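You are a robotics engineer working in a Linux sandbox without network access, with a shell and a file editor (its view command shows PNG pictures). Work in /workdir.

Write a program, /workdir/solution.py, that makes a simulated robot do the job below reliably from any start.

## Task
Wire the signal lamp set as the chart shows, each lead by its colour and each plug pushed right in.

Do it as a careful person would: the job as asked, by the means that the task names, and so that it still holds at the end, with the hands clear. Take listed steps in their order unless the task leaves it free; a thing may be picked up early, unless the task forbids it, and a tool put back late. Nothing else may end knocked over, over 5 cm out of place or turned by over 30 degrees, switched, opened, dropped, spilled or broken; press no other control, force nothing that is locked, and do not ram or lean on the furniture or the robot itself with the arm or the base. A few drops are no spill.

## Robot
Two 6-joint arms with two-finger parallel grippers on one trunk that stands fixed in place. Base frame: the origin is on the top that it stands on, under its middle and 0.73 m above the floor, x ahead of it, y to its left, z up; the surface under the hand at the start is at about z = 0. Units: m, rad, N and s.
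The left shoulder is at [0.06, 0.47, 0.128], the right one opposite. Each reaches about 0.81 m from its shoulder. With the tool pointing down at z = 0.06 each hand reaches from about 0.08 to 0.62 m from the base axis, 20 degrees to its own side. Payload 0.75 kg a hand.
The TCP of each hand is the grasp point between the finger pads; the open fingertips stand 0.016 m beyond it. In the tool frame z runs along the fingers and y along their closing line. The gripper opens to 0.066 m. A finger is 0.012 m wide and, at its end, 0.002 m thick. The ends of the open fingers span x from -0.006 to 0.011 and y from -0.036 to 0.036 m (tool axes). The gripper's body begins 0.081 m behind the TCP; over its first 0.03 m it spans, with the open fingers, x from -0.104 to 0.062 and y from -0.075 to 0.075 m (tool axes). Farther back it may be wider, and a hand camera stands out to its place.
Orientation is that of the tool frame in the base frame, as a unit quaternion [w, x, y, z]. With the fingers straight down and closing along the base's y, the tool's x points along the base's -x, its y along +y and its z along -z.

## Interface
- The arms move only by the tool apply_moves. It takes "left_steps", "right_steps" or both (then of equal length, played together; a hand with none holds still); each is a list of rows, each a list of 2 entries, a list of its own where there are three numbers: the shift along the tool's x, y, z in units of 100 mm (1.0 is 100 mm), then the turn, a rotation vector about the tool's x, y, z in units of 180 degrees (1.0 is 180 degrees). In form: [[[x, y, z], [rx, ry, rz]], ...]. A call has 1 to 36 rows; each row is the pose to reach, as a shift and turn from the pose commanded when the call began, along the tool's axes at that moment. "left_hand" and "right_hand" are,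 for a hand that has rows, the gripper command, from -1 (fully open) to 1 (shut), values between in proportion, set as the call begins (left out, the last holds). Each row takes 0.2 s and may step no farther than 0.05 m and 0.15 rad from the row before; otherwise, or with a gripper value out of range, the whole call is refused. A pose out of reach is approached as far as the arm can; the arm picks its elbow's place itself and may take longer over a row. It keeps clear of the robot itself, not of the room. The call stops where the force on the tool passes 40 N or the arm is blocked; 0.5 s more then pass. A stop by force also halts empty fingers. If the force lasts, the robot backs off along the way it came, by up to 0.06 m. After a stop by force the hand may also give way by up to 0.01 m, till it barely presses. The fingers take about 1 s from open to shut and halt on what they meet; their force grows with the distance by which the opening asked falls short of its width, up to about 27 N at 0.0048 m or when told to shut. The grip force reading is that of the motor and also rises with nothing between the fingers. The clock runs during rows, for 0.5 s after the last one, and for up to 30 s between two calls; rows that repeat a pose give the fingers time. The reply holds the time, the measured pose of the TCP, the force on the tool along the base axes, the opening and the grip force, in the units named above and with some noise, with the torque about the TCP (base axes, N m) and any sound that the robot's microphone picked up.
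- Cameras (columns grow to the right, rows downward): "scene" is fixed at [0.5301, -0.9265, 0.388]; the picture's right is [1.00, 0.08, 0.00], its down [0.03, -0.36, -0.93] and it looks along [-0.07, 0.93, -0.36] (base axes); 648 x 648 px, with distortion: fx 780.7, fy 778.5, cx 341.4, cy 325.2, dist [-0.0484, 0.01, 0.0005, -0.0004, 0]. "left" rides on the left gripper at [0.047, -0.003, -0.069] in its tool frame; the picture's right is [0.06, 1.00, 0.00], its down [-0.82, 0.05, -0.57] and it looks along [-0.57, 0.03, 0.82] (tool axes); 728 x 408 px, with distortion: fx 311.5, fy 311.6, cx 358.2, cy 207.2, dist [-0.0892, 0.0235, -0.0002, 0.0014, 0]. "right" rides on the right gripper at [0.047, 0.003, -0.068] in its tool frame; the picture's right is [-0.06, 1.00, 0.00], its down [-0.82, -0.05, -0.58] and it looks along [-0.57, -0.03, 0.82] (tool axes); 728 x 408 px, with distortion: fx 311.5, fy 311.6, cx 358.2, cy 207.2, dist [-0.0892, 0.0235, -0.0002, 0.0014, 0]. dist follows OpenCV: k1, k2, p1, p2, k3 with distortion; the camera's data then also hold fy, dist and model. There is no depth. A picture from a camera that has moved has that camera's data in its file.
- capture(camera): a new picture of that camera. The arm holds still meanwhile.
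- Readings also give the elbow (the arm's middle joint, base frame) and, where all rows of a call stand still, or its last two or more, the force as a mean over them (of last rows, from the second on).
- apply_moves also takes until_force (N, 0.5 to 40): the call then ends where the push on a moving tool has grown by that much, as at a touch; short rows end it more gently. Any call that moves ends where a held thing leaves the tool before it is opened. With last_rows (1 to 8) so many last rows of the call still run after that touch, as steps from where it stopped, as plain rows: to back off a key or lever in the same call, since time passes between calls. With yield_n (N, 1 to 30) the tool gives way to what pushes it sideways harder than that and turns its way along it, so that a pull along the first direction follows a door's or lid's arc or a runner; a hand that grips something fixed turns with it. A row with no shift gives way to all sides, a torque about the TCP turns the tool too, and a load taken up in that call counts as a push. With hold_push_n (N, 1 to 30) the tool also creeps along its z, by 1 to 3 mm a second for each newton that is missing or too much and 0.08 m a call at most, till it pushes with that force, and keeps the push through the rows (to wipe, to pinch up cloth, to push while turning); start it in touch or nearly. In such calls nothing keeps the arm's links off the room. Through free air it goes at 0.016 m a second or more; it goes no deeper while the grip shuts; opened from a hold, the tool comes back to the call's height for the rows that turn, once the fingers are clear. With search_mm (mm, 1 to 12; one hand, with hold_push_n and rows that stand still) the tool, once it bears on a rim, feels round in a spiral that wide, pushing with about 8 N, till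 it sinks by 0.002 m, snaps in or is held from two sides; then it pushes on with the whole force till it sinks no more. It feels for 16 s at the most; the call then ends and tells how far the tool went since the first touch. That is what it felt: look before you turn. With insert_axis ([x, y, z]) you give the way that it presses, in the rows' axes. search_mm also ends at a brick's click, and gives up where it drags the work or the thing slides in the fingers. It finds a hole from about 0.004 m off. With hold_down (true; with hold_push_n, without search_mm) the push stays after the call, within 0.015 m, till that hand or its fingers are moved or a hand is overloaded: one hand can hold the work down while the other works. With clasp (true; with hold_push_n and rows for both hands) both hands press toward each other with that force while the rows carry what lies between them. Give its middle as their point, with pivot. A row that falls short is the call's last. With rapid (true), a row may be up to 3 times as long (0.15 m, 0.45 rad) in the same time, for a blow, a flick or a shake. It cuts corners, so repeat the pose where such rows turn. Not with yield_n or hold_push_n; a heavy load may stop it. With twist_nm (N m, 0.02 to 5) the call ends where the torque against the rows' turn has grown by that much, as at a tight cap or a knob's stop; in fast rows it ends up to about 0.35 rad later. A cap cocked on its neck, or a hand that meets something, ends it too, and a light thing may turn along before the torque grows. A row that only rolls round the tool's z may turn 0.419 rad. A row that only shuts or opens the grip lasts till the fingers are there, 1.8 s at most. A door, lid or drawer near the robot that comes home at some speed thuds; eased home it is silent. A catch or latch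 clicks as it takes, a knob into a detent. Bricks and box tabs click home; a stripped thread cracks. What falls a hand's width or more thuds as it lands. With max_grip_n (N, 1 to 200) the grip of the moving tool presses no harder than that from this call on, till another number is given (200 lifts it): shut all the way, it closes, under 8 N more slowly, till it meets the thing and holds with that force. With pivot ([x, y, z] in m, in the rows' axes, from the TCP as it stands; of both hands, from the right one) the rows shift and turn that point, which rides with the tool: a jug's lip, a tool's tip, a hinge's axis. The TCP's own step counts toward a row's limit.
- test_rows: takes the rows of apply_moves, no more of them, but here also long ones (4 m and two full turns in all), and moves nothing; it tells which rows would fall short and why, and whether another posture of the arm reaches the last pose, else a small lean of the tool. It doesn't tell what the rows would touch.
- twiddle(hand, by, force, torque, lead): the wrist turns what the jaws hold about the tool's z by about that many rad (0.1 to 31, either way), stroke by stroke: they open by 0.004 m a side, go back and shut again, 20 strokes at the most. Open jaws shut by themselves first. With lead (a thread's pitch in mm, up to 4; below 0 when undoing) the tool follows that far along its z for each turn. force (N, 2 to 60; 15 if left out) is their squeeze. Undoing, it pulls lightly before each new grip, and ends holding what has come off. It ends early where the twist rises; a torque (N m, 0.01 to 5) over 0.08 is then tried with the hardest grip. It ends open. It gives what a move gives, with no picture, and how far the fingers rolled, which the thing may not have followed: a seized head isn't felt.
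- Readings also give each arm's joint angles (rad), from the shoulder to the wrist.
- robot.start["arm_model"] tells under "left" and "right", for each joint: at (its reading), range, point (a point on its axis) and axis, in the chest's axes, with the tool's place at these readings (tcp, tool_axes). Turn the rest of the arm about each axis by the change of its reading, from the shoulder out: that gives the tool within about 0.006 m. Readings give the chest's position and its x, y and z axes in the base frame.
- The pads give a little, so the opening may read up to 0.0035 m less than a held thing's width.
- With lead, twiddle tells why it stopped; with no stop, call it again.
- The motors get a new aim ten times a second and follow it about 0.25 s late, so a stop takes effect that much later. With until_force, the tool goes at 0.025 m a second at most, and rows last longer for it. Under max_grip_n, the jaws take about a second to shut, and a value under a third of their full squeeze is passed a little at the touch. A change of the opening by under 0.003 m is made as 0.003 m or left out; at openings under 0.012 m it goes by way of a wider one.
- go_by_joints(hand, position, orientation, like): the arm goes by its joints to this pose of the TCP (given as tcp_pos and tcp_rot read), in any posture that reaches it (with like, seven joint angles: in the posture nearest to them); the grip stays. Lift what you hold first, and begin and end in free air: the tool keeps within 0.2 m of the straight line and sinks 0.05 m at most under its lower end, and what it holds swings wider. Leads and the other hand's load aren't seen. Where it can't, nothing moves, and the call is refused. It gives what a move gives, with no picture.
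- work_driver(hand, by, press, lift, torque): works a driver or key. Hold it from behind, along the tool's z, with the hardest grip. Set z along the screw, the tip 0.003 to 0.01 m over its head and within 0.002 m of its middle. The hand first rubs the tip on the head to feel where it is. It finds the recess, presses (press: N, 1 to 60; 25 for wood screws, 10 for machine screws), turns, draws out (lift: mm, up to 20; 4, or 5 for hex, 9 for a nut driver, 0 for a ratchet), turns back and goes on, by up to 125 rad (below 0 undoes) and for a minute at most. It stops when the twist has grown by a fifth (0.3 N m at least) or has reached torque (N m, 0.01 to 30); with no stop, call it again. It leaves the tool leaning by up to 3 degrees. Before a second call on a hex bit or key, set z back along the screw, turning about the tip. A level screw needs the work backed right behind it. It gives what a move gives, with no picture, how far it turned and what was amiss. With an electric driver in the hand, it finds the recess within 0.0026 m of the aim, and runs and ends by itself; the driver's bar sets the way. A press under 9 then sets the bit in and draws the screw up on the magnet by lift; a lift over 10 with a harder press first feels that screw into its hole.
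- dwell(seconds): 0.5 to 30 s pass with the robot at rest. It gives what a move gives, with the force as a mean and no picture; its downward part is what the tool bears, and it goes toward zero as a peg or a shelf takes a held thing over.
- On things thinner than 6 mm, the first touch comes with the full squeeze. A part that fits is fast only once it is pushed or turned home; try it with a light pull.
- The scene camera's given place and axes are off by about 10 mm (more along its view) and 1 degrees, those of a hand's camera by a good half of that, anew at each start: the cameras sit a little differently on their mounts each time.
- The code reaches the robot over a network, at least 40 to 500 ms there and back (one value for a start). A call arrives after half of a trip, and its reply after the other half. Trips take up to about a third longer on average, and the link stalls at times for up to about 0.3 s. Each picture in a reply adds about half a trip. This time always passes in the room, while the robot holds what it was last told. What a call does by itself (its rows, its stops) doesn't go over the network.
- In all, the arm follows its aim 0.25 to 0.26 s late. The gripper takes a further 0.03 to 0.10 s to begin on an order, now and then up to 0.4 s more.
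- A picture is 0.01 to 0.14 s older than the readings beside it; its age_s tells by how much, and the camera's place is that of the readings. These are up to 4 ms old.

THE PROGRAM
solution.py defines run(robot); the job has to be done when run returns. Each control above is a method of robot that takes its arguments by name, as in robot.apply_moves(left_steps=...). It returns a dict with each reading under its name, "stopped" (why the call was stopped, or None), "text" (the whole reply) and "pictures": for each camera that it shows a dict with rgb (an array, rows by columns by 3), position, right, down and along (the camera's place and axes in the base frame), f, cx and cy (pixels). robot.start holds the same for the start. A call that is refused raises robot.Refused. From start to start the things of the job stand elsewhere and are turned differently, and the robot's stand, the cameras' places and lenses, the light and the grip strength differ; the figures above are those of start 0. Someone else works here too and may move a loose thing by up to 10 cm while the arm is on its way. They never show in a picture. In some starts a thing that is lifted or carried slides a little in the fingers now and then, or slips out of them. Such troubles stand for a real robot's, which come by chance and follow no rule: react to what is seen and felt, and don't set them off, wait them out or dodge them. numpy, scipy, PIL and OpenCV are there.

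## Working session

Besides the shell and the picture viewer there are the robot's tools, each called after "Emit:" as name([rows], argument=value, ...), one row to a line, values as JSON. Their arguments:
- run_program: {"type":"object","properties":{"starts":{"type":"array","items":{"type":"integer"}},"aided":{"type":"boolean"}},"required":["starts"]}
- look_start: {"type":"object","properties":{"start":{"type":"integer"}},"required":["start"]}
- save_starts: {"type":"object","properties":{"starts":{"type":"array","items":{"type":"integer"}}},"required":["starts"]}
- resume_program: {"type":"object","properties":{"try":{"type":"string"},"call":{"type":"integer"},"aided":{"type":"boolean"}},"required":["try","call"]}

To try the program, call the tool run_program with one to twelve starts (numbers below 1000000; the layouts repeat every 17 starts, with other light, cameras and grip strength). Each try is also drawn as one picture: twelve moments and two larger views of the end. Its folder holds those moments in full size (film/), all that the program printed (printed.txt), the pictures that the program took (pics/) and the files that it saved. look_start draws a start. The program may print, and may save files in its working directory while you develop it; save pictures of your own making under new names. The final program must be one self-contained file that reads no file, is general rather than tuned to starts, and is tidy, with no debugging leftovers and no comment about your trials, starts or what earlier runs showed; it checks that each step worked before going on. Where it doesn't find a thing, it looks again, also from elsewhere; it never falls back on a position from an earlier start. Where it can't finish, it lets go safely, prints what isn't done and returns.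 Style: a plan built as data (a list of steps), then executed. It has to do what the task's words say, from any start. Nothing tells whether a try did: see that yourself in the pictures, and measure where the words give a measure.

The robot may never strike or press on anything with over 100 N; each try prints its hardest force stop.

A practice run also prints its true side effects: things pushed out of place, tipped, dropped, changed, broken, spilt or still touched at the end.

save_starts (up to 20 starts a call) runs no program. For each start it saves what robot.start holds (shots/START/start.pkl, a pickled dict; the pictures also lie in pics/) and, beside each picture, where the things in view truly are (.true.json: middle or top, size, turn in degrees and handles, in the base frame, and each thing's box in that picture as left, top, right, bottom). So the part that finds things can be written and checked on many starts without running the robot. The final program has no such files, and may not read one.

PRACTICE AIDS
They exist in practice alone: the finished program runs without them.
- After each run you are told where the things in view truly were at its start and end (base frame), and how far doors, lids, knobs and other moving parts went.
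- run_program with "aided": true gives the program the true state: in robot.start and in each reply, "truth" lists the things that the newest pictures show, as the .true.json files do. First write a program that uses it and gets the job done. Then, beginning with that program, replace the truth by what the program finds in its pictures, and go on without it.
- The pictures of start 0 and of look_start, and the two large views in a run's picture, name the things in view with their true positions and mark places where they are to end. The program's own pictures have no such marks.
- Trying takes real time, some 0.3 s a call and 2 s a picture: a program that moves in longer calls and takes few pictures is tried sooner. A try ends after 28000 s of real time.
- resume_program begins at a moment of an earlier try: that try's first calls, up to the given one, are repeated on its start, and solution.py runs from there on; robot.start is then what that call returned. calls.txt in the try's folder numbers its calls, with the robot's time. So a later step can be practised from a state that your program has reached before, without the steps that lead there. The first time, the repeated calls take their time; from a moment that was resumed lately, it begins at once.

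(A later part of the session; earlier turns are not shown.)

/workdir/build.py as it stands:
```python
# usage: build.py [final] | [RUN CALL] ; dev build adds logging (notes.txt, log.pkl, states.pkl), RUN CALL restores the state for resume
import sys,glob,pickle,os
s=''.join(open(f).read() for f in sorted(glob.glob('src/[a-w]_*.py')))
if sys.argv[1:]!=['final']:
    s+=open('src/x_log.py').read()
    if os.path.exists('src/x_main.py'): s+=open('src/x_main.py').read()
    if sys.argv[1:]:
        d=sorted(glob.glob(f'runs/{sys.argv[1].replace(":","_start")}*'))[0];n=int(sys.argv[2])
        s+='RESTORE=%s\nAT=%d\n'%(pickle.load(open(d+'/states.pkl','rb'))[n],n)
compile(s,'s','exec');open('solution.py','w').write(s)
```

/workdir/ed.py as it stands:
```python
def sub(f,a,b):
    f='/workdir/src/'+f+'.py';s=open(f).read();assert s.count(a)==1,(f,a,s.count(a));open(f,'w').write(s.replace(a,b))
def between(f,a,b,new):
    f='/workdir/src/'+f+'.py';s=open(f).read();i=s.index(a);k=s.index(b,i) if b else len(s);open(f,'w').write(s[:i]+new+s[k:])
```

```bash
cd /workdir && cat src/d_hand.py src/e_bench.py
```

```text
# ---------------------------------------------------------------- the hands

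OPEN = 0.066
FRICTION = np.radians([0.28, 0.7, 0.36, 0.3, 0.4, 0.45])    # how far each joint trails its command
STIFFNESS = np.array([80, 220, 240, 35, 75, 15])            # of each joint, N m per rad


class Hand:
    """One arm. Poses given to it are true ones; it allows for joint offsets and friction."""

    def __init__(self, robot, side, home):
        self.robot, self.side, self.sign = robot, side, 1 if side == "left" else -1
        self.model = robot.start["arm_model"][side]
        self.linkage = Linkage(self.model, np.array(robot.start["chest position"]))
        self.offsets = np.zeros(6)      # true joint angles less the read ones
        self.lead = np.zeros(6)         # commanded joint angles less the read ones
        self.held = None                # the plug in the fingers, in tool axes
        self.shut_at = 0.0              # the opening at which the fingers last came to rest
        self.socket = None              # the socket that it came to last
        self.home = home                # the sockets where a snap was heard
        self.note(robot.start)
        self.given = self.mount = inverse(self.read) @ camera_pose(self.capture())
        self.mounts = []

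    def capture(self):
        return self.robot.capture(camera=self.side)["pictures"][self.side]

    def note(self, reply):
        axes = np.eye(3)
        for axis, angle, at in zip(self.model["axis"], reply[f"{self.side}_joint angles"], self.model["at"]):
            axes = axes @ turn(np.multiply(axis, angle - at))
        axes = Rotation.from_matrix(axes @ np.transpose(self.model["tool_axes"])).as_matrix()
        self.read = pose(reply[f"{self.side}_tcp_pos"], axes)
        self.width = reply[f"{self.side}_grip_width"]
        self.force = np.array(reply[f"{self.side}_ft_force"])
        if "snap" in reply["text"]:
            self.home.add(self.socket)

    def shifted(self, tool, offsets):
        q = self.linkage.joints(tool)
        return self.linkage.tool(q + offsets) @ inverse(self.linkage.tool(q)) @ tool

    @property
    def tool(self):
        return self.shifted(self.read, self.offsets)

    @property
    def command(self):
        return self.shifted(self.read, self.lead)

    @property
    def has_body(self):
        """Whether the fingers have shut on something as thick as a plug's body."""
        return 0.009 < self.width < 0.0135

    def slack(self, tool):
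        return min(self.linkage.slack(tool), self.linkage.slack(self.shifted(tool, -self.offsets)))

    def look(self, learn_mount=False):
        view = View(self.capture())
        if learn_mount:
            mount, share = fit_mount(view, self.given, self.width)
            if share > 0.75:
                self.mounts.append(mount)
                axes = Rotation.from_matrix([mount[:3, :3] for mount in self.mounts]).mean().as_matrix()
                self.mount = pose(np.mean(self.mounts, axis=0)[:3, 3], axes)
        view.frame = self.tool @ self.mount
        hide_fingers(view, self.mount, self.width)
        return view

    def find_held(self, view, colour):
        """The held plug as a view of this hand's camera shows it, where no other lead is in the way."""
        view = copy(view)
        view.frame = self.mount
        for other in set(COLOURS) - {colour, "black"}:
            view.clear = view.clear * (1 - cv2.dilate(lead_mask(view, other), disc(1)))
        return find_held(view, colour, self.held)

    def play(self, commands, width=None, **options):
        """Sends commanded poses as rows."""
        if width is not None:
            options[f"{self.side}_hand"] = float(1 - 2 * width / OPEN)
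        poses = [self.command]
        for command in commands:
            before = poses[-1]
            step = inverse(before) @ command
            change = np.r_[step[:3, 3], turn_of(step)]
            count = int(max(np.linalg.norm(change[:3]) / 0.045, np.linalg.norm(change[3:]) / 0.14)) + 1
            poses += [before @ nudge(change * (k + 1) / count) for k in range(count)]
        for i in range(0, len(poses) - 1, 36):
            steps = [inverse(poses[i]) @ command for command in poses[i + 1:i + 37]]
            rows = [[(step[:3, 3] * 10).tolist(), (turn_of(step) / np.pi).tolist()] for step in steps]
            reply = self.robot.apply_moves(**{f"{self.side}_steps": rows}, **options)
            self.note(reply)
            self.lead = self.linkage.joints(poses[i] @ steps[-1]) - self.linkage.joints(self.read)
            stopped = reply["stopped"] or ("out of reach" in reply["text"] and "out of reach")
            if stopped:
                self.lead = np.zeros(6)
            if self.held and self.width < self.shut_at - 0.0025:
                self.held = None
                raise Trouble("the plug slipped from the fingers")
            if stopped:
                raise Trouble(f"the {self.side} hand was stopped: {stopped}")

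    def follow(self, way, touching=False, **options):
        """Goes through poses as they are read, each joint's command leading it by its friction."""
        now, lead, commands = self.linkage.joints(self.read), self.lead, []
        for tool in way + way[-1:] * 2:
            q = self.linkage.joints(tool)
            lead = np.clip(lead + 8 * (q - now), -FRICTION, FRICTION)
            commands.append(self.shifted(tool, lead))
            now = q
        self.play(commands, **options)
        if not touching:
            self.lead = lead

    def line(self, first, last, step):
        """Poses along a way: straight where it is short, else as the joints turn evenly."""
        whole, turning = inverse(first) @ last, np.abs(self.linkage.joints(last) - self.linkage.joints(first))
        change = np.r_[whole[:3, 3], turn_of(whole)]
        count = int(max(np.linalg.norm(change[:3]) / step, np.linalg.norm(change[3:]) / 0.09,
                        turning.max() / 0.1)) + 1
        return [first @ nudge(change * k / count) if turning.max() < 0.6
                else self.linkage.between(first, last, k / count) for k in range(1, count)] + [last]

    def move(self, *tools, step=0.025, **options):
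        stops = [self.read] + [self.shifted(tool, -self.offsets) for tool in tools]
        self.follow([tool for leg in zip(stops, stops[1:]) for tool in self.line(*leg, step)], **options)

    def raised(self, tool, height):
        """The pose with the fingertips at least that high, drawn in as the reach asks."""
        rise = height - carry(tool, PAD)[2]
        return self.linkage.drawn_in(pose(rise * UP) @ tool) if rise > 0 else tool

    def leaned(self, tool):
        """The pose, leaned about the fingertips toward the shoulder as far as the reach asks."""
        tip = carry(tool, PAD)
        hinge = unit(np.cross(tip - self.linkage.shoulder, UP))
        options = []
        for angle in range(0, 61, 5):
            lean = self.linkage.drawn_in(nudge([0, 0, 0, *hinge * np.radians(angle)], tip) @ tool)
            missed = np.linalg.norm(carry(lean, PAD) - tip)
            options.append((missed + 0.0002 * angle + 0.1 * max(3 - self.slack(lean), 0), lean))
        return cheapest(options)

    def travel(self, tool, height=0.16, **options):
        """Goes up, across and down."""
        self.move(self.raised(self.tool, height), self.raised(tool, height), tool, **options)

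    def trace(self, point, places, **options):
        """Takes a point of the tool through places close by, the wrist's joints staying as they are."""
        levers = self.linkage.levers(self.linkage.joints(self.read), point)[:3]
        changes = (places - carry(self.tool, point)) @ np.linalg.inv(levers)
        self.follow([self.shifted(self.read, np.r_[change, 0, 0, 0]) for change in changes], **options)

    def shift(self, point, place):
        """Eases a point of the tool to a place close by."""
        self.trace(point, place + np.linspace(0.8, 0, 5)[:, None] ** 2 * (carry(self.tool, point) - place))

    def settle(self, point, place, within, tries=3):
        """Shifts again while the point is off its place; its height counts half."""
        for _ in range(tries):
            if np.linalg.norm((place - carry(self.tool, point)) * [1, 1, 0.5]) > within:
                self.shift(point, place)

    def grip(self, width, force=200):
        self.play([self.command], width, max_grip_n=force)
        self.shut_at = self.width

    def let_go(self, width):
        self.held = None
        self.grip(width)

    def let_up(self):
        """Stops bearing on what the fingers touch."""
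        self.play([self.read] * 2)

    def shove(self, point, place, push):
        """Pushes down with a force, or pulls, while steering a point of the tool to stay over a place."""
        levers = self.linkage.levers(self.linkage.joints(self.read), point)
        way = (place - carry(self.tool, point)) * LEVEL - 0.001 * np.sign(push) * UP
        change = np.r_[way @ np.linalg.inv(levers[:3]), 0, 0, 0]
        lead = np.clip(4 * change, -FRICTION, FRICTION) - push * levers @ UP / STIFFNESS
        self.play([self.shifted(self.read, change + lead)] * 3)

    def bear_down(self, force, commands, **options):
        self.play(commands, hold_push_n=force, insert_axis=(-self.command[2, :3]).tolist(), **options)
        self.lead = self.linkage.levers(self.linkage.joints(self.read)) @ -self.force / STIFFNESS


# ------------------------------------------------------- what is known so far

def gripper_hull(width):
    """Points on the gripper's outside (tool axes), the fingertips first."""
    half = width / 2
    corners = np.array([[-0.0016, half + 0.001, 0.016], [0.0084, half + 0.001, 0.016],
                        [-0.006, half + 0.007, 0.004], [0.011, half + 0.007, 0.004],
                        [-0.011, half + 0.014, -0.01], [0.014, half + 0.014, -0.01],
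                        [-0.018, half + 0.024, -0.03], [0.018, half + 0.024, -0.03],
                        [-0.022, half + 0.036, -0.055], [0.022, half + 0.036, -0.055],
                        *grid([-0.035, 0.0, 0.035], [0.0, 0.025, 0.05, 0.075], [-0.081, -0.11]),
                        *grid([0.04, 0.062], [0.0, 0.02], [-0.066, -0.095]),
                        *grid([-0.07, -0.104], [0.0, 0.022], [-0.094, -0.12]),
                        *grid([-0.035, 0.035], [0.035], [-0.15, -0.2, -0.23])])
    return np.stack([corners, corners * [1, -1, 1]], axis=1).reshape(-1, 3)


# Lamp, battery, buzzer and key, and the set's base: middle (x, y), half size (x, y) and top.
BLOCKS = np.array([[-0.035, -0.147, 0.025, 0.025, 0.089], [-0.035, -0.049, 0.025, 0.04, 0.078],
                   [-0.035, 0.049, 0.027, 0.027, 0.07], [-0.035, 0.147, 0.035, 0.045, 0.078],
                   [0.0, 0.0, *SET_HALF, SET_Z]])


class Bench:
    """Where the set and the chart stand and how the arms' readings are off, kept up by each look."""

    def __init__(self, hands):
        self.hands = hands
        self.state = np.zeros(15)       # the set's x, y and turn; each arm's joint offsets
        self.doubt = np.diag(np.r_[0.3, 0.3, 0.5, np.tile(np.radians([0.6, 0.6, 0.8, 2, 2, 2]), 2)] ** 2)
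        self.set = self.chart = None
        self.shifted = False            # whether the set may have moved since its place was last made sure of
        self.filled = {}                # socket: colour

    def socket(self, index):
        return carry(self.set, SOCKETS[index])

    def seated(self, index, gap=-PIN):
        """A plug upright over a socket, its tip a gap above it."""
        return Plug(self.socket(index) + (BODY_MIDDLE + gap) * UP, -UP)

    def loosen(self, by):
        """Allows for the set having slid by about so much."""
        self.doubt[:3, :3] += np.diag(np.array([by, by, 5 * by]) ** 2)

    def learn(self, hand, view, sighting):
        """A Kalman update from the set as one hand's camera saw it."""
        own = 3 + 6 * self.hands.index(hand) + np.arange(6)
        seen = hand.mount @ inverse(view.frame) @ sighting.frame
        pivot = carry(inverse(sighting.frame), sighting.pivot)

        def error(state):
            off = inverse(nudge([*state[:2], 0, 0, 0, state[2]])) @ hand.shifted(hand.read, state[own]) @ seen
            return np.r_[carry(off, pivot) - pivot, turn_of(off)]

        if self.set is None:
            self.state[:3] = *sighting.frame[:2, 3], np.radians(heading_of(sighting.frame[:3, 0]))
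        now = error(self.state)
        slopes = np.column_stack([error(self.state + step) - now for step in np.eye(15) * 1e-5]) / 1e-5
        self.doubt[own, own] += np.radians([0.04, 0.06, 0.08, 0.1, 0.15, 0.1]) ** 2
        away = np.linalg.norm(sighting.pivot - view.frame[:3, 3])
        noise = np.diag(np.repeat([0.003 * away, 0.008 + 0.3 / sighting.hits], 3) ** 2)
        if now @ np.linalg.solve(slopes @ self.doubt @ slopes.T + noise, now) > 40:
            self.loosen(np.linalg.norm(now[:2]) + abs(now[5]) / 5)
        gain = self.doubt @ slopes.T @ np.linalg.inv(slopes @ self.doubt @ slopes.T + noise)
        self.state -= gain @ now
        self.doubt -= gain @ slopes @ self.doubt
        self.set = nudge([*self.state[:2], 0, 0, 0, self.state[2]])
        for arm, offsets in zip(self.hands, self.state[3:].reshape(2, 6)):
            arm.offsets = offsets.copy()
        view.frame = hand.tool @ hand.mount

    def observe(self, hand, view, widely=False):
        """Looks for the set in a hand's view and learns from it. Tells whether it was there."""
        bare = copy(view)
        for index in self.filled:
            hide_plug(bare, self.seated(index))
        if hand.held:
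            hide_plug(bare, hand.held.moved(hand.tool))
        if widely:
            frames = slid(pose([0.43, 0, 0]), span(0.16, 0.01), span(0.25, 0.0125), span(0.49, 0.07))
            sighting = find_face(bare, SET_FACE, frames, tries=6)
            if sighting and sighting.hits < max(100, 3 * sighting.misses):
                sighting = None
        else:
            sighting = best_sighting([fit_face(bare, SET_FACE, self.set, 0.004)])
            if not sighting or sighting.hits < 4 * sighting.misses:
                frames = slid(self.set, span(0.005, 0.005), span(0.005, 0.005), [0])
                around = slid(self.set, span(0.024, 0.006), span(0.024, 0.006), span(0.07, 0.035))
                sighting = best_sighting([fit_face(bare, SET_FACE, frame, 0.006) for frame in frames]
                                         + [sighting, find_face(bare, SET_FACE, around)])
        if sighting:
            before = self.set
            self.learn(hand, view, sighting)
            moved = 0 if before is None else np.abs(carry(self.set - before, SOCKETS)).max()
            self.shifted = moved > 0.03 if widely else self.shifted or moved > 0.006
        return sighting is not None

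    def clearance(self, hand, tool, width, socket=None):
        """The least gap from a hand in this pose to the set, its plugs, the board and the chart."""
        hull = carry(tool, gripper_hull(width))
        points = carry(inverse(self.set), hull)
        plugs = [[*SOCKETS[index, :2], 0.006, 0.006, SET_Z + 0.045] for index in self.filled if index != socket]
        blocks = np.array([*BLOCKS, *plugs])
        beyond = np.dstack([np.abs(points[:, None, :2] - blocks[:, :2]) - blocks[:, 2:4],
                            points[:, None, 2] - blocks[:, 4]])
        gaps = [np.min(np.linalg.norm(np.maximum(beyond, 0), axis=2) + np.minimum(beyond.max(axis=2), 0)),
                points[12:, 2].min() - BOARD_Z]
        if self.chart is not None:
            elbow, wrist, _ = hand.linkage.links(hand.linkage.joints(tool))
            arm = np.vstack([np.linspace(hand.linkage.shoulder, elbow, 10), np.linspace(elbow, wrist, 10)])
            for part, thickness in ((hull, 0.01), (arm, 0.035)):
                on_sheet = carry(inverse(self.chart @ SHEET), part) + [SHEET_HALF[0], 0, 0]
                beyond = np.maximum(np.abs(on_sheet) - [*SHEET_HALF, 0], 0)
                gaps.append(np.linalg.norm(beyond, axis=1).min() - thickness)
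        return min(gaps)

    def strain(self, hand, tool, width, socket=None):
        """A cost for a pose that is near the arm's limits or near things; infinite if it can't be."""
        slack = hand.slack(tool)
        gap = self.clearance(hand, tool, width, socket) if slack > 0 else 0
        if gap <= 0:
            return np.inf
        elbow = np.degrees(hand.linkage.joints(tool)[2])
        return np.maximum([10 - slack, 16 - 1000 * gap, 40 - elbow], 0) ** 2 @ [0.15, 0.15, 0.07]
```

```bash
cd /workdir && cat src/a_base.py
```

```text
"""Wires the signal lamp set as its chart shows.

The hands' cameras find the set, which also serves to put the arms' readings right, and the chart gives
each socket's colour. From that a plan is built. Each plug is picked up, made upright in the fingers
(by a swing about its pin, or by passing it to the other hand), guided into its socket by sight and
pushed till it snaps. Before a lead goes in between others, their cords are swept off its sockets.
At the end all plugs are looked at again and the hands are taken away.
"""
from collections import namedtuple
from copy import copy

import cv2
import numpy as np
from scipy import ndimage
from scipy.spatial.transform import Rotation

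UP = np.array([0.0, 0.0, 1.0])
LEVEL = np.array([1.0, 1.0, 0.0])
PAD = np.array([0.0, 0.0, 0.0125])          # where the fingertips hold a thing (tool axes)


class Trouble(Exception):
    """A step did not work out."""


def cheapest(options):
    """Of (cost, choice) pairs, the choice with the least finite cost, else None."""
    cost, choice = min(options, key=lambda option: option[0], default=(np.inf, None))
    return choice if np.isfinite(cost) else None


def thriftiest(options, more):
    """The least (cost, choice) once more(choice) is added, which is worked out only where it matters."""
    best = (np.inf, None)
    for cost, choice in sorted(options, key=lambda option: option[0]):
        if cost < best[0]:
            best = min(best, (cost + more(choice), choice), key=lambda option: option[0])
    return best


# ---------------------------------------------------------------- geometry

def unit(v):
    v = np.asarray(v, float)
    return v / np.maximum(np.linalg.norm(v, axis=-1, keepdims=True), 1e-12)


def turn(rotvec):
    return cv2.Rodrigues(np.array(rotvec, float))[0]


def turn_of(matrix):
    return Rotation.from_matrix(matrix[:3, :3]).as_rotvec()


def pose(place=(0, 0, 0), axes=None):
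    frame = np.eye(4)
    frame[:3, 3] = place
    if axes is not None:
        frame[:3, :3] = axes
    return frame


def inverse(frame):
    return pose(-frame[:3, :3].T @ frame[:3, 3], frame[:3, :3].T)


def carry(frame, points):
    return np.asarray(points, float) @ frame[:3, :3].T + frame[:3, 3]


def nudge(change, about=(0, 0, 0)):
    """The motion that turns by change[3:] about a point and shifts by change[:3]."""
    axes = turn(change[3:])
    return pose(np.add(about, change[:3]) - axes @ about, axes)


def aim(heading, tilt):
    """Tool axes: fingers tilted from straight down toward a heading, camera below (degrees)."""
    return turn(np.radians(heading) * UP) @ turn([0, np.radians(180 - tilt), 0])


def put(point, place, axes):
    """The tool pose with these axes that has a point of the tool at a place."""
    return pose(np.asarray(place) - axes @ point, axes)


def heading_of(v):
    return np.degrees(np.arctan2(v[1], v[0]))


# -------------------------------------------------------------- kinematics

class Linkage:
    """An arm's joints: swing, upper arm's rise, elbow, forearm roll, wrist bend, tool roll."""

    LOW = np.radians([-170, 5, 16, -170, 16, -170])
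    HIGH = np.radians([170, 170, 160, 170, 120, 170])

    def __init__(self, model, chest):
        points = np.array(model["point"])
        self.shoulder = points[1] + chest
        self.upper = np.linalg.norm(points[3] - points[1])
        self.fore = np.linalg.norm(points[5] - points[3])
        self.hand = np.linalg.norm(np.array(model["tcp"]) - points[5])

    def links(self, q):
        """Elbow, wrist and tool pose at these joint angles."""
        axes = turn([0, 0, q[0]]) @ turn([0, -q[1], 0])
        elbow = self.shoulder + self.upper * axes[:, 0]
        axes = axes @ turn([0, q[2], 0])
        wrist = elbow + self.fore * axes[:, 0]
        axes = axes @ turn([q[3], 0, 0]) @ turn([0, q[4], 0]) @ turn([q[5], 0, 0])
        tool = pose(wrist + self.hand * axes[:, 0], axes @ turn([0, np.pi / 2, 0]))
        return elbow, wrist, tool

    def tool(self, q):
        return self.links(q)[2]

    def joints(self, tool):
        """Joint angles for a tool pose; the elbow comes out straight where it is too far."""
        reach = tool[:3, 3] - self.hand * tool[:3, 2] - self.shoulder
        span = np.linalg.norm(reach)
        cosine = (span ** 2 - self.upper ** 2 - self.fore ** 2) / (2 * self.upper * self.fore)
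        elbow = np.arccos(np.clip(cosine, -1, 1))
        rise = np.arcsin(reach[2] / span) + np.arctan2(
            self.fore * np.sin(elbow), self.upper + self.fore * np.cos(elbow))
        swing = np.arctan2(reach[1], reach[0])
        forearm = turn([0, 0, swing]) @ turn([0, elbow - rise, 0])
        w = forearm.T @ tool[:3, :3] @ turn([0, -np.pi / 2, 0])
        return np.array([swing, rise, elbow, np.arctan2(w[1, 0], -w[2, 0]),
                         np.arccos(np.clip(w[0, 0], -1, 1)), np.arctan2(w[0, 1], w[0, 2])])

    def slack(self, tool):
        """Degrees left to the nearest joint limit; negative where the pose is out of reach."""
        q = self.joints(tool)
        return np.degrees(min(np.min(q - self.LOW), np.min(self.HIGH - q)))

    def levers(self, q, point=PAD):
        """How a point of the tool moves with each joint, a row for each."""
        place = carry(self.tool(q), point)
        return np.array([carry(self.tool(q + step), point) - place for step in np.eye(6) * 1e-5]) / 1e-5

    def drawn_in(self, tool):
        """The pose, shifted level toward the shoulder as far as it lies beyond an easy reach."""
        reach = tool[:3, 3] - self.hand * tool[:3, 2] - self.shoulder
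        level = np.sqrt((0.985 * (self.upper + self.fore)) ** 2 - reach[2] ** 2)
        return pose(reach * LEVEL * min(level / np.hypot(*reach[:2]) - 1, 0)) @ tool

    def between(self, first, last, share):
        """A pose on the way by the joints, no lower than the straight way would be."""
        q = (1 - share) * self.joints(first) + share * self.joints(last)
        tool = self.tool(q)
        sag = (1 - share) * first[2, 3] + share * last[2, 3] - tool[2, 3]
        q[1] += max(sag, 0) / np.hypot(*(tool[:3, 3] - self.shoulder)[:2])
        return self.tool(q)


# ---------------------------------------------------------------- pictures

def camera_pose(picture):
    axes = np.column_stack([picture["right"], picture["down"], picture["along"]])
    return pose(picture["position"], Rotation.from_matrix(axes).as_matrix())


class View:
    """A picture with its lens, and the camera's pose in the frame that is worked in."""

    def __init__(self, picture, frame=None):
        self.rgb = np.asarray(picture["rgb"], np.float32)
        self.focal = np.array([picture["f"], picture.get("fy", picture["f"])])
        self.centre = np.array([picture["cx"], picture["cy"]])
        self.dist = np.array(picture.get("dist", np.zeros(5)), float)
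        self.frame = camera_pose(picture) if frame is None else frame
        self.clear = np.ones(self.rgb.shape[:2], np.float32)

    def project(self, points, frame=None):
        p = carry(inverse(self.frame if frame is None else frame), points)
        depth = np.maximum(p[..., 2], 1e-4)
        x, y = p[..., 0] / depth, p[..., 1] / depth
        r2 = np.minimum(x * x + y * y, 3.0)
        k1, k2, p1, p2, k3 = self.dist
        radial = 1 + r2 * (k1 + r2 * (k2 + r2 * k3))
        xc, yc = np.clip(x, -2, 2), np.clip(y, -2, 2)
        bent = np.stack([x * radial + 2 * p1 * xc * yc + p2 * (r2 + 2 * xc * xc),
                         y * radial + 2 * p2 * xc * yc + p1 * (r2 + 2 * yc * yc)], -1)
        return bent * self.focal + self.centre

    def at_height(self, pixels, height):
        """Where the rays through some pixels reach a height."""
        flat = (np.asarray(pixels, float).reshape(-1, 1, 2) - self.centre) / self.focal
        xy = cv2.undistortPoints(flat, np.eye(3), self.dist).reshape(-1, 2)
        rays, eye = np.column_stack([xy, np.ones(len(xy))]) @ self.frame[:3, :3].T, self.frame[:3, 3]
        return eye + rays * (height - eye[2]) / rays[:, 2:]

    def covered(self, corners, margin=0):
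        """The pixels that a body with these corners covers, with so many more round them."""
        mask = np.zeros_like(self.clear)
        if carry(inverse(self.frame), corners)[:, 2].min() > 0.02:
            cv2.fillConvexPoly(mask, cv2.convexHull(np.round(self.project(corners)).astype(np.int32)), 1)
        return cv2.dilate(mask, disc(margin))

    def hide(self, corners):
        self.clear = self.clear * (1 - self.covered(corners))


def sample(image, pixels):
    """Values of an image at pixels (any shape, x and y last); zero outside it."""
    flat = np.clip(pixels, -9, 9999).reshape(-1, 2).astype(np.float32)
    padded = np.zeros((-(-len(flat) // 1024) * 1024, 2), np.float32)
    padded[:len(flat)] = flat
    values = cv2.remap(image, padded.reshape(-1, 1024, 2), None, cv2.INTER_LINEAR)
    return values.reshape(len(padded), -1)[:len(flat)].reshape(pixels.shape[:-1] + image.shape[2:])


def blur(image, sigma):
    return cv2.GaussianBlur(image, (0, 0), sigma)


def disc(radius):
    return cv2.getStructuringElement(cv2.MORPH_ELLIPSE, (2 * radius + 1, 2 * radius + 1))


def ramp(value, low, high):
    return np.clip((value - low) / (high - low), 0, 1).astype(np.float32)


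def fit_outline(field, clear, outline, start, spread, reaches, contrast, now=None):
    """Moves a model till its outline lies on the edges where a field falls off.

    outline(parameters) gives pixels on the outline and their outward normals. Returns the
    parameters and, for each point, whether it is in view and whether it lies on an edge.
    """
    start, spread = np.array(start, float), np.array(spread, float)
    now = start if now is None else now
    for reach in reaches:
        points, normals = outline(now)
        offsets = np.arange(-reach - 1.5, reach + 1.6, 0.5)
        probes = points[:, None] + offsets[:, None] * normals[:, None]
        values = field(probes)
        free = sample(clear, probes) > 0.99
        fall = (values[:, :-4] - values[:, 4:]) * (free[:, :-4] & free[:, 4:])
        offsets = offsets[2:-2]
        peaks = (fall[:, 1:-1] >= fall[:, :-2]) & (fall[:, 1:-1] >= fall[:, 2:])
        appeal = np.minimum(fall[:, 1:-1], 3 * contrast) * np.exp(-0.7 * (offsets[1:-1] / reach) ** 2)
        best = np.argmax(appeal * peaks, axis=1) + 1
        rows = np.arange(len(points))
        before, peak, after = fall[rows, best - 1], fall[rows, best], fall[rows, best + 1]
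        fine = np.clip((after - before) / np.maximum(2 * peak - before - after, 1e-6), -1, 1) / 4
        edges = points + (offsets[best] + fine)[:, None] * normals
        trust = ramp(peak, 0.4 * contrast, contrast) * peaks[rows, best - 1]
        slopes = np.column_stack([
            np.sum((outline(now + step)[0] - points) * normals, 1) / 0.01
            for step in np.diag(spread * 0.01)])
        gaps = np.sum((edges - points) * normals, 1)
        change = np.zeros(len(now))
        for _ in range(4):
            weight = trust / (1 + ((gaps - slopes @ change) / (0.3 * reach)) ** 2)
            change = np.linalg.solve(slopes.T @ (slopes * weight[:, None]) + np.eye(len(now)),
                                     slopes.T @ (weight * gaps) + (start - now) / spread)
        now = now + change * spread
    on_edge = (trust > 0.5) & (np.abs(gaps - slopes @ change) < 1.2)
    return now, free.all(axis=1), on_edge


def sideways(first, second):
    """Unit normals on the left of the picture's steps from first to second."""
    step = unit(second - first)
    return np.stack([step[..., 1], -step[..., 0]], -1)
```

```bash
cd /workdir && python - <<'E'
import sys
sys.path.insert(0,'/workdir')
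from ed import sub
sub('f_job','if slack and 0.001 < hand.width < 0.006:','if slack and (0.001 < hand.width < 0.006 or hand.has_body):')
E
python build.py final && cp solution.py snap/final070.py && rm -rf snap/src070 && cp -r src snap/src070 && awk 'length>120' solution.py | wc -l && grep -n "print(\|open(\|pickle\|truth" solution.py; python -m pyflakes solution.py 2>&1 | head
```

```text
0
1911:            print(f"Trying to {step.aim}: {trouble}")
1923:        print(f"NOT DONE: {step.aim}")
1931:    print("All plugs are in and have snapped home." if done else "NOT DONE: the set is not fully wired")
python3.13: No module named pyflakes
```

Emit:
run_program(starts=[267,284,263,260,269,257,258,259,261,262,264,265], aided=false)

```text
start 267: the program ran to its end; ended at 940 s after 458 calls; force stops 0; side effects: none; picture: runs/070_start267/film.png
truly, at the start (base frame, m): red lead middle [0.389, -0.29, 0.012]; red plug middle [0.499, -0.334, 0.015], turned 82.0 degrees; red plug middle [0.506, -0.279, 0.015], turned 82.0 degrees; yellow lead middle [0.497, 0.341, 0.012]; yellow plug middle [0.607, 0.297, 0.015], turned 82.0 degrees; yellow plug middle [0.615, 0.352, 0.015], turned 82.0 degrees; blue lead middle [0.398, -0.403, 0.012]; blue plug middle [0.508, -0.447, 0.015], turned 82.0 degrees; blue plug middle [0.516, -0.391, 0.015], turned 82.0 degrees; black lead middle [0.457, 0.235, 0.012]; black plug middle [0.567, 0.191, 0.015], turned 82.0 degrees; black plug middle [0.575, 0.247, 0.015], turned 82.0 degrees; signal lamp set middle [0.417, -0.027, 0.049], turned 82.0 degrees; wiring chart middle [0.188, 0.08, 0.133], turned 79.0 degrees; signal project board middle [0.501, -0.039, 0.005], turned 82.0 degrees
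truly, at the end (base frame, m): red lead middle [0.499, 0.03, 0.052]; red plug middle [0.483, 0.088, 0.049], turned -141.0 degrees; red plug middle [0.463, -0.059, 0.049], turned -21.0 degrees; yellow lead middle [0.423, 0.067, 0.093]; yellow plug middle [0.47, -0.009, 0.049], turned 104.0 degrees; yellow plug middle [0.49, 0.136, 0.049], turned -179.0 degrees; blue lead middle [0.464, -0.074, 0.077]; blue plug middle [0.476, 0.039, 0.049], turned -117.0 degrees; blue plug middle [0.442, -0.203, 0.049], turned -38.0 degrees; black lead middle [0.455, -0.067, 0.1]; black plug middle [0.456, -0.106, 0.049], turned 143.0 degrees; black plug middle [0.449, -0.155, 0.049], turned 99.0 degrees; wiring chart middle [0.188, 0.08, 0.133], turned 79.0 degrees; signal lamp set middle [0.417, -0.027, 0.049], turned 82.0 degrees; signal project board middle [0.501, -0.039, 0.005], turned 82.0 degrees
All plugs are in and have snapped home.

start 284: the program ran to its end; ended at 824 s after 426 calls; force stops 0; side effects: none; picture: runs/070_start284/film.png
truly, at the start (base frame, m): red lead middle [0.389, -0.29, 0.012]; red plug middle [0.499, -0.334, 0.015], turned 82.0 degrees; red plug middle [0.506, -0.279, 0.015], turned 82.0 degrees; yellow lead middle [0.497, 0.341, 0.012]; yellow plug middle [0.607, 0.297, 0.015], turned 82.0 degrees; yellow plug middle [0.615, 0.352, 0.015], turned 82.0 degrees; blue lead middle [0.398, -0.403, 0.012]; blue plug middle [0.508, -0.447, 0.015], turned 82.0 degrees; blue plug middle [0.516, -0.391, 0.015], turned 82.0 degrees; black lead middle [0.457, 0.235, 0.012]; black plug middle [0.567, 0.191, 0.015], turned 82.0 degrees; black plug middle [0.575, 0.247, 0.015], turned 82.0 degrees; wiring chart middle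 [0.188, 0.08, 0.133], turned 79.0 degrees; signal lamp set middle [0.417, -0.027, 0.049], turned 82.0 degrees; signal project board middle [0.501, -0.039, 0.005], turned 82.0 degrees
truly, at the end (base frame, m): red lead middle [0.497, 0.035, 0.054]; red plug middle [0.483, 0.088, 0.049], turned -136.0 degrees; red plug middle [0.463, -0.058, 0.049], turned -29.0 degrees; yellow lead middle [0.447, 0.075, 0.091]; yellow plug middle [0.47, -0.009, 0.049], turned 105.0 degrees; yellow plug middle [0.49, 0.136, 0.049], turned -131.0 degrees; blue lead middle [0.469, -0.072, 0.07]; blue plug middle [0.476, 0.039, 0.049], turned -118.0 degrees; blue plug middle [0.443, -0.203, 0.049], turned -38.0 degrees; black lead middle [0.463, -0.067, 0.088]; black plug middle [0.456, -0.106, 0.049], turned 142.0 degrees; black plug middle [0.449, -0.155, 0.049], turned 100.0 degrees; wiring chart middle [0.188, 0.08, 0.133], turned 79.0 degrees; signal lamp set middle [0.417, -0.027, 0.049], turned 82.0 degrees; signal project board middle [0.501, -0.039, 0.005], turned 82.0 degrees
All plugs are in and have snapped home.

start 263: the program ran to its end; ended at 1111 s after 493 calls; force stops 0; side effects: none; picture: runs/070_start263/film.png
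truly, at the start (base frame, m): red lead middle [0.375, -0.273, 0.012]; red plug middle [0.481, -0.324, 0.015], turned 78.0 degrees; red plug middle [0.493, -0.269, 0.015], turned 78.0 degrees; yellow lead middle [0.527, 0.349, 0.012]; yellow plug middle [0.634, 0.298, 0.015], turned 78.0 degrees; yellow plug middle [0.645, 0.353, 0.015], turned 78.0 degrees; blue lead middle [0.376, -0.385, 0.012]; blue plug middle [0.483, -0.437, 0.015], turned 78.0 degrees; blue plug middle [0.494, -0.382, 0.015], turned 78.0 degrees; black lead middle [0.48, 0.247, 0.012]; black plug middle [0.586, 0.196, 0.015], turned 78.0 degrees; black plug middle [0.598, 0.25, 0.015], turned 78.0 degrees; signal lamp set middle [0.421, -0.012, 0.049], turned 78.0 degrees; wiring chart middle [0.178, 0.059, 0.133], turned 79.0 degrees; signal project board middle [0.504, -0.029, 0.005], turned 78.0 degrees
truly, at the end (base frame, m): red lead middle [0.494, 0.022, 0.062]; red plug middle [0.495, 0.098, 0.049], turned 174.0 degrees; red plug middle [0.465, -0.047, 0.049], turned -36.0 degrees; yellow lead middle [0.52, 0.061, 0.052]; yellow plug middle [0.475, 0.002, 0.049], turned -149.0 degrees; yellow plug middle [0.505, 0.145, 0.049], turned -87.0 degrees; blue lead middle [0.467, -0.06, 0.078]; blue plug middle [0.485, 0.049, 0.049], turned -121.0 degrees; blue plug middle [0.434, -0.189, 0.049], turned -42.0 degrees; black lead middle [0.476, -0.062, 0.069]; black plug middle [0.455, -0.094, 0.049], turned 153.0 degrees; black plug middle [0.444, -0.142, 0.049], turned 6.0 degrees
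All plugs are in and have snapped home.

start 260: the program ran to its end; ended at 964 s after 437 calls; force stops 0; side effects: none; picture: runs/070_start260/film.png
truly, at the start (base frame, m): red lead middle [0.506, -0.294, 0.012]; red plug middle [0.624, -0.304, 0.015], turned 99.0 degrees; red plug middle [0.615, -0.249, 0.015], turned 98.0 degrees; yellow lead middle [0.431, 0.342, 0.012]; yellow plug middle [0.549, 0.332, 0.015], turned 99.0 degrees; yellow plug middle [0.54, 0.387, 0.015], turned 98.0 degrees; blue lead middle [0.547, -0.399, 0.012]; blue plug middle [0.665, -0.409, 0.015], turned 99.0 degrees; blue plug middle [0.656, -0.354, 0.015], turned 98.0 degrees; black lead middle [0.422, 0.23, 0.012]; black plug middle [0.54, 0.219, 0.015], turned 99.0 degrees; black plug middle [0.532, 0.274, 0.015], turned 98.0 degrees; wiring chart middle [0.211, -0.088, 0.133], turned 89.0 degrees; signal lamp set middle [0.458, -0.033, 0.049], turned 99.0 degrees; signal project board middle [0.542, -0.02, 0.005], turned 99.0 degrees
truly, at the end (base frame, m): red lead middle [0.52, 0.002, 0.055]; red plug middle [0.489, 0.096, 0.049], turned 32.0 degrees; red plug middle [0.511, -0.05, 0.049], turned -15.0 degrees; yellow lead middle [0.523, 0.06, 0.061]; yellow plug middle [0.504, -0.001, 0.049], turned -111.0 degrees; yellow plug middle [0.482, 0.144, 0.049], turned -30.0 degrees; blue lead middle [0.518, -0.072, 0.07]; blue plug middle [0.497, 0.047, 0.049], turned -65.0 degrees; blue plug middle [0.533, -0.195, 0.049], turned -23.0 degrees; black lead middle [0.465, -0.124, 0.128]; black plug middle [0.518, -0.098, 0.049], turned 172.0 degrees; black plug middle [0.526, -0.147, 0.049], turned 163.0 degrees; wiring chart middle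 [0.211, -0.088, 0.133], turned 89.0 degrees; signal lamp set middle [0.458, -0.033, 0.049], turned 99.0 degrees
All plugs are in and have snapped home.

start 269: the program ran to its end; ended at 863 s after 463 calls; force stops 0; side effects: none; picture: runs/070_start269/film.png
truly, at the start (base frame, m): red lead middle [0.427, -0.287, 0.012]; red plug middle [0.54, -0.321, 0.015], turned 87.0 degrees; red plug middle [0.543, -0.265, 0.015], turned 87.0 degrees; yellow lead middle [0.48, 0.351, 0.012]; yellow plug middle [0.594, 0.317, 0.015], turned 87.0 degrees; yellow plug middle [0.597, 0.373, 0.015], turned 87.0 degrees; blue lead middle [0.445, -0.398, 0.012]; blue plug middle [0.559, -0.432, 0.015], turned 87.0 degrees; blue plug middle [0.562, -0.376, 0.015], turned 87.0 degrees; black lead middle [0.45, 0.242, 0.012]; black plug middle [0.563, 0.208, 0.015], turned 87.0 degrees; black plug middle [0.566, 0.264, 0.015], turned 87.0 degrees; wiring chart middle [0.189, -0.049, 0.133], turned 89.0 degrees; signal lamp set middle [0.432, -0.022, 0.049], turned 87.0 degrees; signal project board middle [0.517, -0.027, 0.005], turned 87.0 degrees
truly, at the end (base frame, m): red lead middle [0.505, 0.054, 0.059]; red plug middle [0.488, 0.098, 0.049], turned -142.0 degrees; red plug middle [0.48, -0.05, 0.049], turned -23.0 degrees; yellow lead middle [0.505, 0.067, 0.062]; yellow plug middle [0.483, 0.0, 0.049], turned -140.0 degrees; yellow plug middle [0.491, 0.146, 0.049], turned -82.0 degrees; blue lead middle [0.484, -0.07, 0.073]; blue plug middle [0.486, 0.048, 0.049], turned -120.0 degrees; blue plug middle [0.473, -0.195, 0.049], turned -29.0 degrees; black lead middle [0.416, -0.119, 0.122]; black plug middle [0.478, -0.098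, 0.049], turned 145.0 degrees; black plug middle [0.475, -0.147, 0.049], turned 128.0 degrees; signal lamp set middle [0.432, -0.022, 0.049], turned 87.0 degrees
All plugs are in and have snapped home.

start 257: the program ran to its end; ended at 976 s after 505 calls; force stops 0; side effects: none; picture: runs/070_start257/film.png
truly, at the start (base frame, m): red lead middle [0.437, -0.153, 0.012]; red plug middle [0.554, -0.168, 0.015], turned 97.0 degrees; red plug middle [0.547, -0.113, 0.015], turned 96.0 degrees; yellow lead middle [0.384, 0.485, 0.012]; yellow plug middle [0.501, 0.47, 0.015], turned 97.0 degrees; yellow plug middle [0.495, 0.526, 0.015], turned 96.0 degrees; blue lead middle [0.473, -0.26, 0.012]; blue plug middle [0.591, -0.275, 0.015], turned 97.0 degrees; blue plug middle [0.585, -0.219, 0.015], turned 96.0 degrees; black lead middle [0.371, 0.373, 0.012]; black plug middle [0.489, 0.358, 0.015], turned 97.0 degrees; black plug middle [0.482, 0.413, 0.015], turned 96.0 degrees; signal lamp set middle [0.398, 0.109, 0.049], turned 96.0 degrees; wiring chart middle [0.156, 0.149, 0.133], turned 92.0 degrees; signal project board middle [0.482, 0.119, 0.005], turned 96.0 degrees
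truly, at the end (base frame, m): red lead middle [0.457, 0.141, 0.059]; red plug middle [0.433, 0.237, 0.049], turned -23.0 degrees; red plug middle [0.45, 0.09, 0.049], turned 43.0 degrees; yellow lead middle [0.469, 0.193, 0.057]; yellow plug middle [0.444, 0.14, 0.049], turned -138.0 degrees; yellow plug middle [0.427, 0.285, 0.049], turned -36.0 degrees; blue lead middle [0.466, 0.076, 0.068]; blue plug middle [0.438, 0.188, 0.049], turned -98.0 degrees; blue plug middle [0.467, -0.055, 0.049], turned -27.0 degrees; black lead middle [0.468, 0.073, 0.073]; black plug middle [0.455, 0.043, 0.049], turned 169.0 degrees; black plug middle [0.461, -0.007, 0.049], turned 152.0 degrees; signal lamp set middle [0.397, 0.109, 0.049], turned 97.0 degrees; signal project board middle [0.482, 0.119, 0.005], turned 97.0 degrees; wiring chart middle [0.156, 0.149, 0.133], turned 92.0 degrees
All plugs are in and have snapped home.

start 258: the program ran to its end; ended at 909 s after 452 calls; force stops 0; side effects: none; picture: runs/070_start258/film.png
truly, at the start (base frame, m): red lead middle [0.482, -0.221, 0.012]; red plug middle [0.6, -0.233, 0.015], turned 98.0 degrees; red plug middle [0.592, -0.177, 0.015], turned 98.0 degrees; yellow lead middle [0.411, 0.415, 0.012]; yellow plug middle [0.529, 0.404, 0.015], turned 98.0 degrees; yellow plug middle [0.521, 0.459, 0.015], turned 98.0 degrees; blue lead middle [0.522, -0.327, 0.012]; blue plug middle [0.64, -0.338, 0.015], turned 98.0 degrees; blue plug middle [0.632, -0.283, 0.015], turned 98.0 degrees; black lead middle [0.402, 0.303, 0.012]; black plug middle [0.52, 0.291, 0.015], turned 98.0 degrees; black plug middle [0.512, 0.346, 0.015], turned 98.0 degrees; signal lamp set middle [0.436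, 0.04, 0.049], turned 98.0 degrees; wiring chart middle [0.17, 0.117, 0.133], turned 91.0 degrees; signal project board middle [0.52, 0.052, 0.005], turned 98.0 degrees
truly, at the end (base frame, m): red lead middle [0.504, 0.077, 0.05]; red plug middle [0.468, 0.169, 0.049], turned 28.0 degrees; red plug middle [0.489, 0.022, 0.049], turned 3.0 degrees; yellow lead middle [0.509, 0.138, 0.061]; yellow plug middle [0.482, 0.072, 0.049], turned -130.0 degrees; yellow plug middle [0.461, 0.216, 0.049], turned -2.0 degrees; blue lead middle [0.509, -0.008, 0.061]; blue plug middle [0.475, 0.119, 0.049], turned -96.0 degrees; blue plug middle [0.51, -0.122, 0.049], turned -20.0 degrees; black lead middle [0.492, 0.009, 0.108]; black plug middle [0.496, -0.025, 0.049], turned 158.0 degrees; black plug middle [0.503, -0.075, 0.049], turned 165.0 degrees; wiring chart middle [0.17, 0.117, 0.133], turned 91.0 degrees; signal lamp set middle [0.436, 0.04, 0.049], turned 98.0 degrees; signal project board middle [0.52, 0.052, 0.005], turned 98.0 degrees
All plugs are in and have snapped home.

start 259: the program ran to its end; ended at 905 s after 415 calls; force stops 0; side effects: none; picture: runs/070_start259/film.png
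truly, at the start (base frame, m): red lead middle [0.428, -0.241, 0.012]; red plug middle [0.543, -0.269, 0.015], turned 90.0 degrees; red plug middle [0.543, -0.213, 0.015], turned 90.0 degrees; yellow lead middle [0.446, 0.399, 0.012]; yellow plug middle [0.561, 0.372, 0.015], turned 90.0 degrees; yellow plug middle [0.561, 0.427, 0.015], turned 90.0 degrees; blue lead middle [0.453, -0.351, 0.012]; blue plug middle [0.568, -0.378, 0.015], turned 90.0 degrees; blue plug middle [0.568, -0.323, 0.015], turned 90.0 degrees; black lead middle [0.421, 0.289, 0.012]; black plug middle [0.536, 0.261, 0.015], turned 90.0 degrees; black plug middle [0.536, 0.317, 0.015], turned 90.0 degrees; wiring chart middle [0.161, 0.072, 0.133], turned 88.0 degrees; signal lamp set middle [0.419, 0.024, 0.049], turned 90.0 degrees; signal project board middle [0.504, 0.024, 0.005], turned 90.0 degrees
truly, at the end (base frame, m): red lead middle [0.487, 0.074, 0.063]; red plug middle [0.467, 0.148, 0.049], turned -104.0 degrees; red plug middle [0.468, 0.0, 0.049], turned -23.0 degrees; yellow lead middle [0.495, 0.103, 0.06]; yellow plug middle [0.468, 0.05, 0.049], turned -140.0 degrees; yellow plug middle [0.467, 0.196, 0.049], turned -37.0 degrees; blue lead middle [0.471, -0.022, 0.074]; blue plug middle [0.467, 0.098, 0.049], turned -108.0 degrees; blue plug middle [0.469, -0.147, 0.049], turned -28.0 degrees; black lead middle [0.397, -0.073, 0.084]; black plug middle [0.468, -0.049, 0.049], turned 165.0 degrees; black plug middle [0.469, -0.099, 0.049], turned 126.0 degrees; signal lamp set middle [0.418, 0.024, 0.049], turned 90.0 degrees; wiring chart middle [0.161, 0.072, 0.133], turned 88.0 degrees
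All plugs are in and have snapped home.

start 261: the program ran to its end; ended at 1038 s after 466 calls; force stops 0; side effects: none; picture: runs/070_start261/film.png
truly, at the start (base frame, m): red lead middle [0.419, -0.321, 0.012]; red plug middle [0.532, -0.357, 0.015], turned 86.0 degrees; red plug middle [0.536, -0.301, 0.015], turned 86.0 degrees; yellow lead middle [0.483, 0.316, 0.012]; yellow plug middle [0.596, 0.28, 0.015], turned 86.0 degrees; yellow plug middle [0.6, 0.336, 0.015], turned 86.0 degrees; blue lead middle [0.436, -0.432, 0.012]; blue plug middle [0.549, -0.468, 0.015], turned 86.0 degrees; blue plug middle [0.553, -0.412, 0.015], turned 86.0 degrees; black lead middle [0.451, 0.208, 0.012]; black plug middle [0.563, 0.172, 0.015], turned 86.0 degrees; black plug middle [0.567, 0.228, 0.015], turned 86.0 degrees; wiring chart middle [0.176, -0.018, 0.133], turned 90.0 degrees; signal lamp set middle [0.429, -0.056, 0.049], turned 86.0 degrees; signal project board middle [0.514, -0.062, 0.005], turned 86.0 degrees
truly, at the end (base frame, m): red lead middle [0.5, -0.007, 0.066]; red plug middle [0.487, 0.063, 0.049], turned -146.0 degrees; red plug middle [0.477, -0.084, 0.049], turned -26.0 degrees; yellow lead middle [0.51, 0.019, 0.062]; yellow plug middle [0.48, -0.034, 0.049], turned -139.0 degrees; yellow plug middle [0.49, 0.111, 0.049], turned -40.0 degrees; blue lead middle [0.484, -0.097, 0.069]; blue plug middle [0.483, 0.014, 0.049], turned -113.0 degrees; blue plug middle [0.467, -0.23, 0.049], turned -33.0 degrees; black lead middle [0.407, -0.156, 0.087]; black plug middle [0.473, -0.132, 0.049], turned 159.0 degrees; black plug middle [0.47, -0.182, 0.049], turned 110.0 degrees; signal lamp set middle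 [0.429, -0.056, 0.049], turned 86.0 degrees; signal project board middle [0.513, -0.062, 0.005], turned 86.0 degrees
All plugs are in and have snapped home.

start 262: the program ran to its end; ended at 937 s after 479 calls; force stops 0; side effects: none; picture: runs/070_start262/film.png
truly, at the start (base frame, m): red lead middle [0.477, -0.214, 0.012]; red plug middle [0.595, -0.222, 0.015], turned 100.0 degrees; red plug middle [0.585, -0.167, 0.015], turned 100.0 degrees; yellow lead middle [0.388, 0.42, 0.012]; yellow plug middle [0.506, 0.412, 0.015], turned 100.0 degrees; yellow plug middle [0.497, 0.467, 0.015], turned 100.0 degrees; blue lead middle [0.52, -0.318, 0.012]; blue plug middle [0.638, -0.326, 0.015], turned 100.0 degrees; blue plug middle [0.628, -0.271, 0.015], turned 100.0 degrees; black lead middle [0.382, 0.307, 0.012]; black plug middle [0.5, 0.299, 0.015], turned 100.0 degrees; black plug middle [0.491, 0.354, 0.015], turned 100.0 degrees; wiring chart middle [0.164, 0.09, 0.133], turned 102.0 degrees; signal lamp set middle [0.423, 0.046, 0.049], turned 100.0 degrees; signal project board middle [0.507, 0.06, 0.005], turned 100.0 degrees
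truly, at the end (base frame, m): red lead middle [0.488, 0.08, 0.052]; red plug middle [0.45, 0.175, 0.049], turned 30.0 degrees; red plug middle [0.475, 0.029, 0.049], turned -8.0 degrees; yellow lead middle [0.485, 0.138, 0.06]; yellow plug middle [0.467, 0.078, 0.049], turned -131.0 degrees; yellow plug middle [0.442, 0.222, 0.049], turned -31.0 degrees; blue lead middle [0.481, 0.006, 0.07]; blue plug middle [0.458, 0.126, 0.049], turned -60.0 degrees; blue plug middle [0.5, -0.115, 0.049], turned -21.0 degrees; black lead middle [0.433, -0.033, 0.126]; black plug middle [0.483, -0.018, 0.049], turned -180.0 degrees; black plug middle [0.492, -0.068, 0.049], turned 164.0 degrees; signal lamp set middle [0.422, 0.045, 0.049], turned 100.0 degrees; signal project board middle [0.507, 0.06, 0.005], turned 100.0 degrees; wiring chart middle [0.164, 0.09, 0.133], turned 102.0 degrees
All plugs are in and have snapped home.

start 264: the program ran to its end; ended at 888 s after 456 calls; force stops 0; side effects: none; picture: runs/070_start264/film.png
truly, at the start (base frame, m): red lead middle [0.436, -0.248, 0.012]; red plug middle [0.551, -0.276, 0.015], turned 90.0 degrees; red plug middle [0.551, -0.22, 0.015], turned 90.0 degrees; yellow lead middle [0.455, 0.392, 0.012]; yellow plug middle [0.57, 0.364, 0.015], turned 90.0 degrees; yellow plug middle [0.57, 0.42, 0.015], turned 90.0 degrees; blue lead middle [0.461, -0.358, 0.012]; blue plug middle [0.576, -0.386, 0.015], turned 90.0 degrees; blue plug middle [0.576, -0.33, 0.015], turned 90.0 degrees; black lead middle [0.43, 0.282, 0.012]; black plug middle [0.545, 0.254, 0.015], turned 90.0 degrees; black plug middle [0.545, 0.31, 0.015], turned 90.0 degrees; wiring chart middle [0.168, -0.083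, 0.133], turned 91.0 degrees; signal lamp set middle [0.427, 0.017, 0.049], turned 90.0 degrees; signal project board middle [0.512, 0.017, 0.005], turned 90.0 degrees
truly, at the end (base frame, m): red lead middle [0.499, 0.087, 0.053]; red plug middle [0.476, 0.14, 0.049], turned -123.0 degrees; red plug middle [0.476, -0.008, 0.049], turned -17.0 degrees; yellow lead middle [0.502, 0.1, 0.062]; yellow plug middle [0.476, 0.042, 0.049], turned -136.0 degrees; yellow plug middle [0.476, 0.188, 0.049], turned -36.0 degrees; blue lead middle [0.478, -0.03, 0.074]; blue plug middle [0.476, 0.09, 0.049], turned -115.0 degrees; blue plug middle [0.477, -0.154, 0.049], turned -28.0 degrees; black lead middle [0.426, -0.062, 0.132]; black plug middle [0.476, -0.056, 0.049], turned 152.0 degrees; black plug middle [0.477, -0.106, 0.049], turned 119.0 degrees; wiring chart middle [0.168, -0.083, 0.133], turned 91.0 degrees
All plugs are in and have snapped home.

start 265: the program ran to its end; ended at 1047 s after 572 calls; force stops 0; side effects: none; picture: runs/070_start265/film.png
truly, at the start (base frame, m): red lead middle [0.46, -0.314, 0.012]; red plug middle [0.575, -0.341, 0.015], turned 90.0 degrees; red plug middle [0.575, -0.285, 0.015], turned 90.0 degrees; yellow lead middle [0.476, 0.326, 0.012]; yellow plug middle [0.591, 0.299, 0.015], turned 90.0 degrees; yellow plug middle [0.591, 0.355, 0.015], turned 90.0 degrees; blue lead middle [0.486, -0.424, 0.012]; blue plug middle [0.601, -0.451, 0.015], turned 90.0 degrees; blue plug middle [0.601, -0.395, 0.015], turned 90.0 degrees; black lead middle [0.452, 0.216, 0.012]; black plug middle [0.567, 0.189, 0.015], turned 90.0 degrees; black plug middle [0.567, 0.245, 0.015], turned 90.0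 degrees; wiring chart middle [0.179, -0.038, 0.133], turned 87.0 degrees; signal lamp set middle [0.45, -0.049, 0.049], turned 90.0 degrees; signal project board middle [0.535, -0.048, 0.005], turned 90.0 degrees
truly, at the end (base frame, m): red lead middle [0.521, -0.03, 0.058]; red plug middle [0.502, 0.073, 0.049], turned -104.0 degrees; red plug middle [0.502, -0.075, 0.049], turned -27.0 degrees; yellow lead middle [0.511, 0.022, 0.065]; yellow plug middle [0.502, -0.025, 0.05], turned -140.0 degrees; yellow plug middle [0.502, 0.121, 0.049], turned -36.0 degrees; blue lead middle [0.509, -0.09, 0.072]; blue plug middle [0.502, 0.023, 0.049], turned -66.0 degrees; blue plug middle [0.501, -0.221, 0.049], turned -32.0 degrees; black lead middle [0.445, -0.151, 0.127]; black plug middle [0.501, -0.123, 0.049], turned 149.0 degrees; black plug middle [0.501, -0.173, 0.049], turned 109.0 degrees; signal lamp set middle [0.451, -0.05, 0.049], turned 90.0 degrees; signal project board middle [0.535, -0.048, 0.005], turned 90.0 degrees
Trying to push the yellow plug in BUZZER IN right in: the plug did not snap home
Trying to push the yellow plug in BUZZER IN right in: the plug did not snap home
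Trying to push the yellow plug in BUZZER IN right in: the plug did not snap home
All plugs are in and have snapped home.
```

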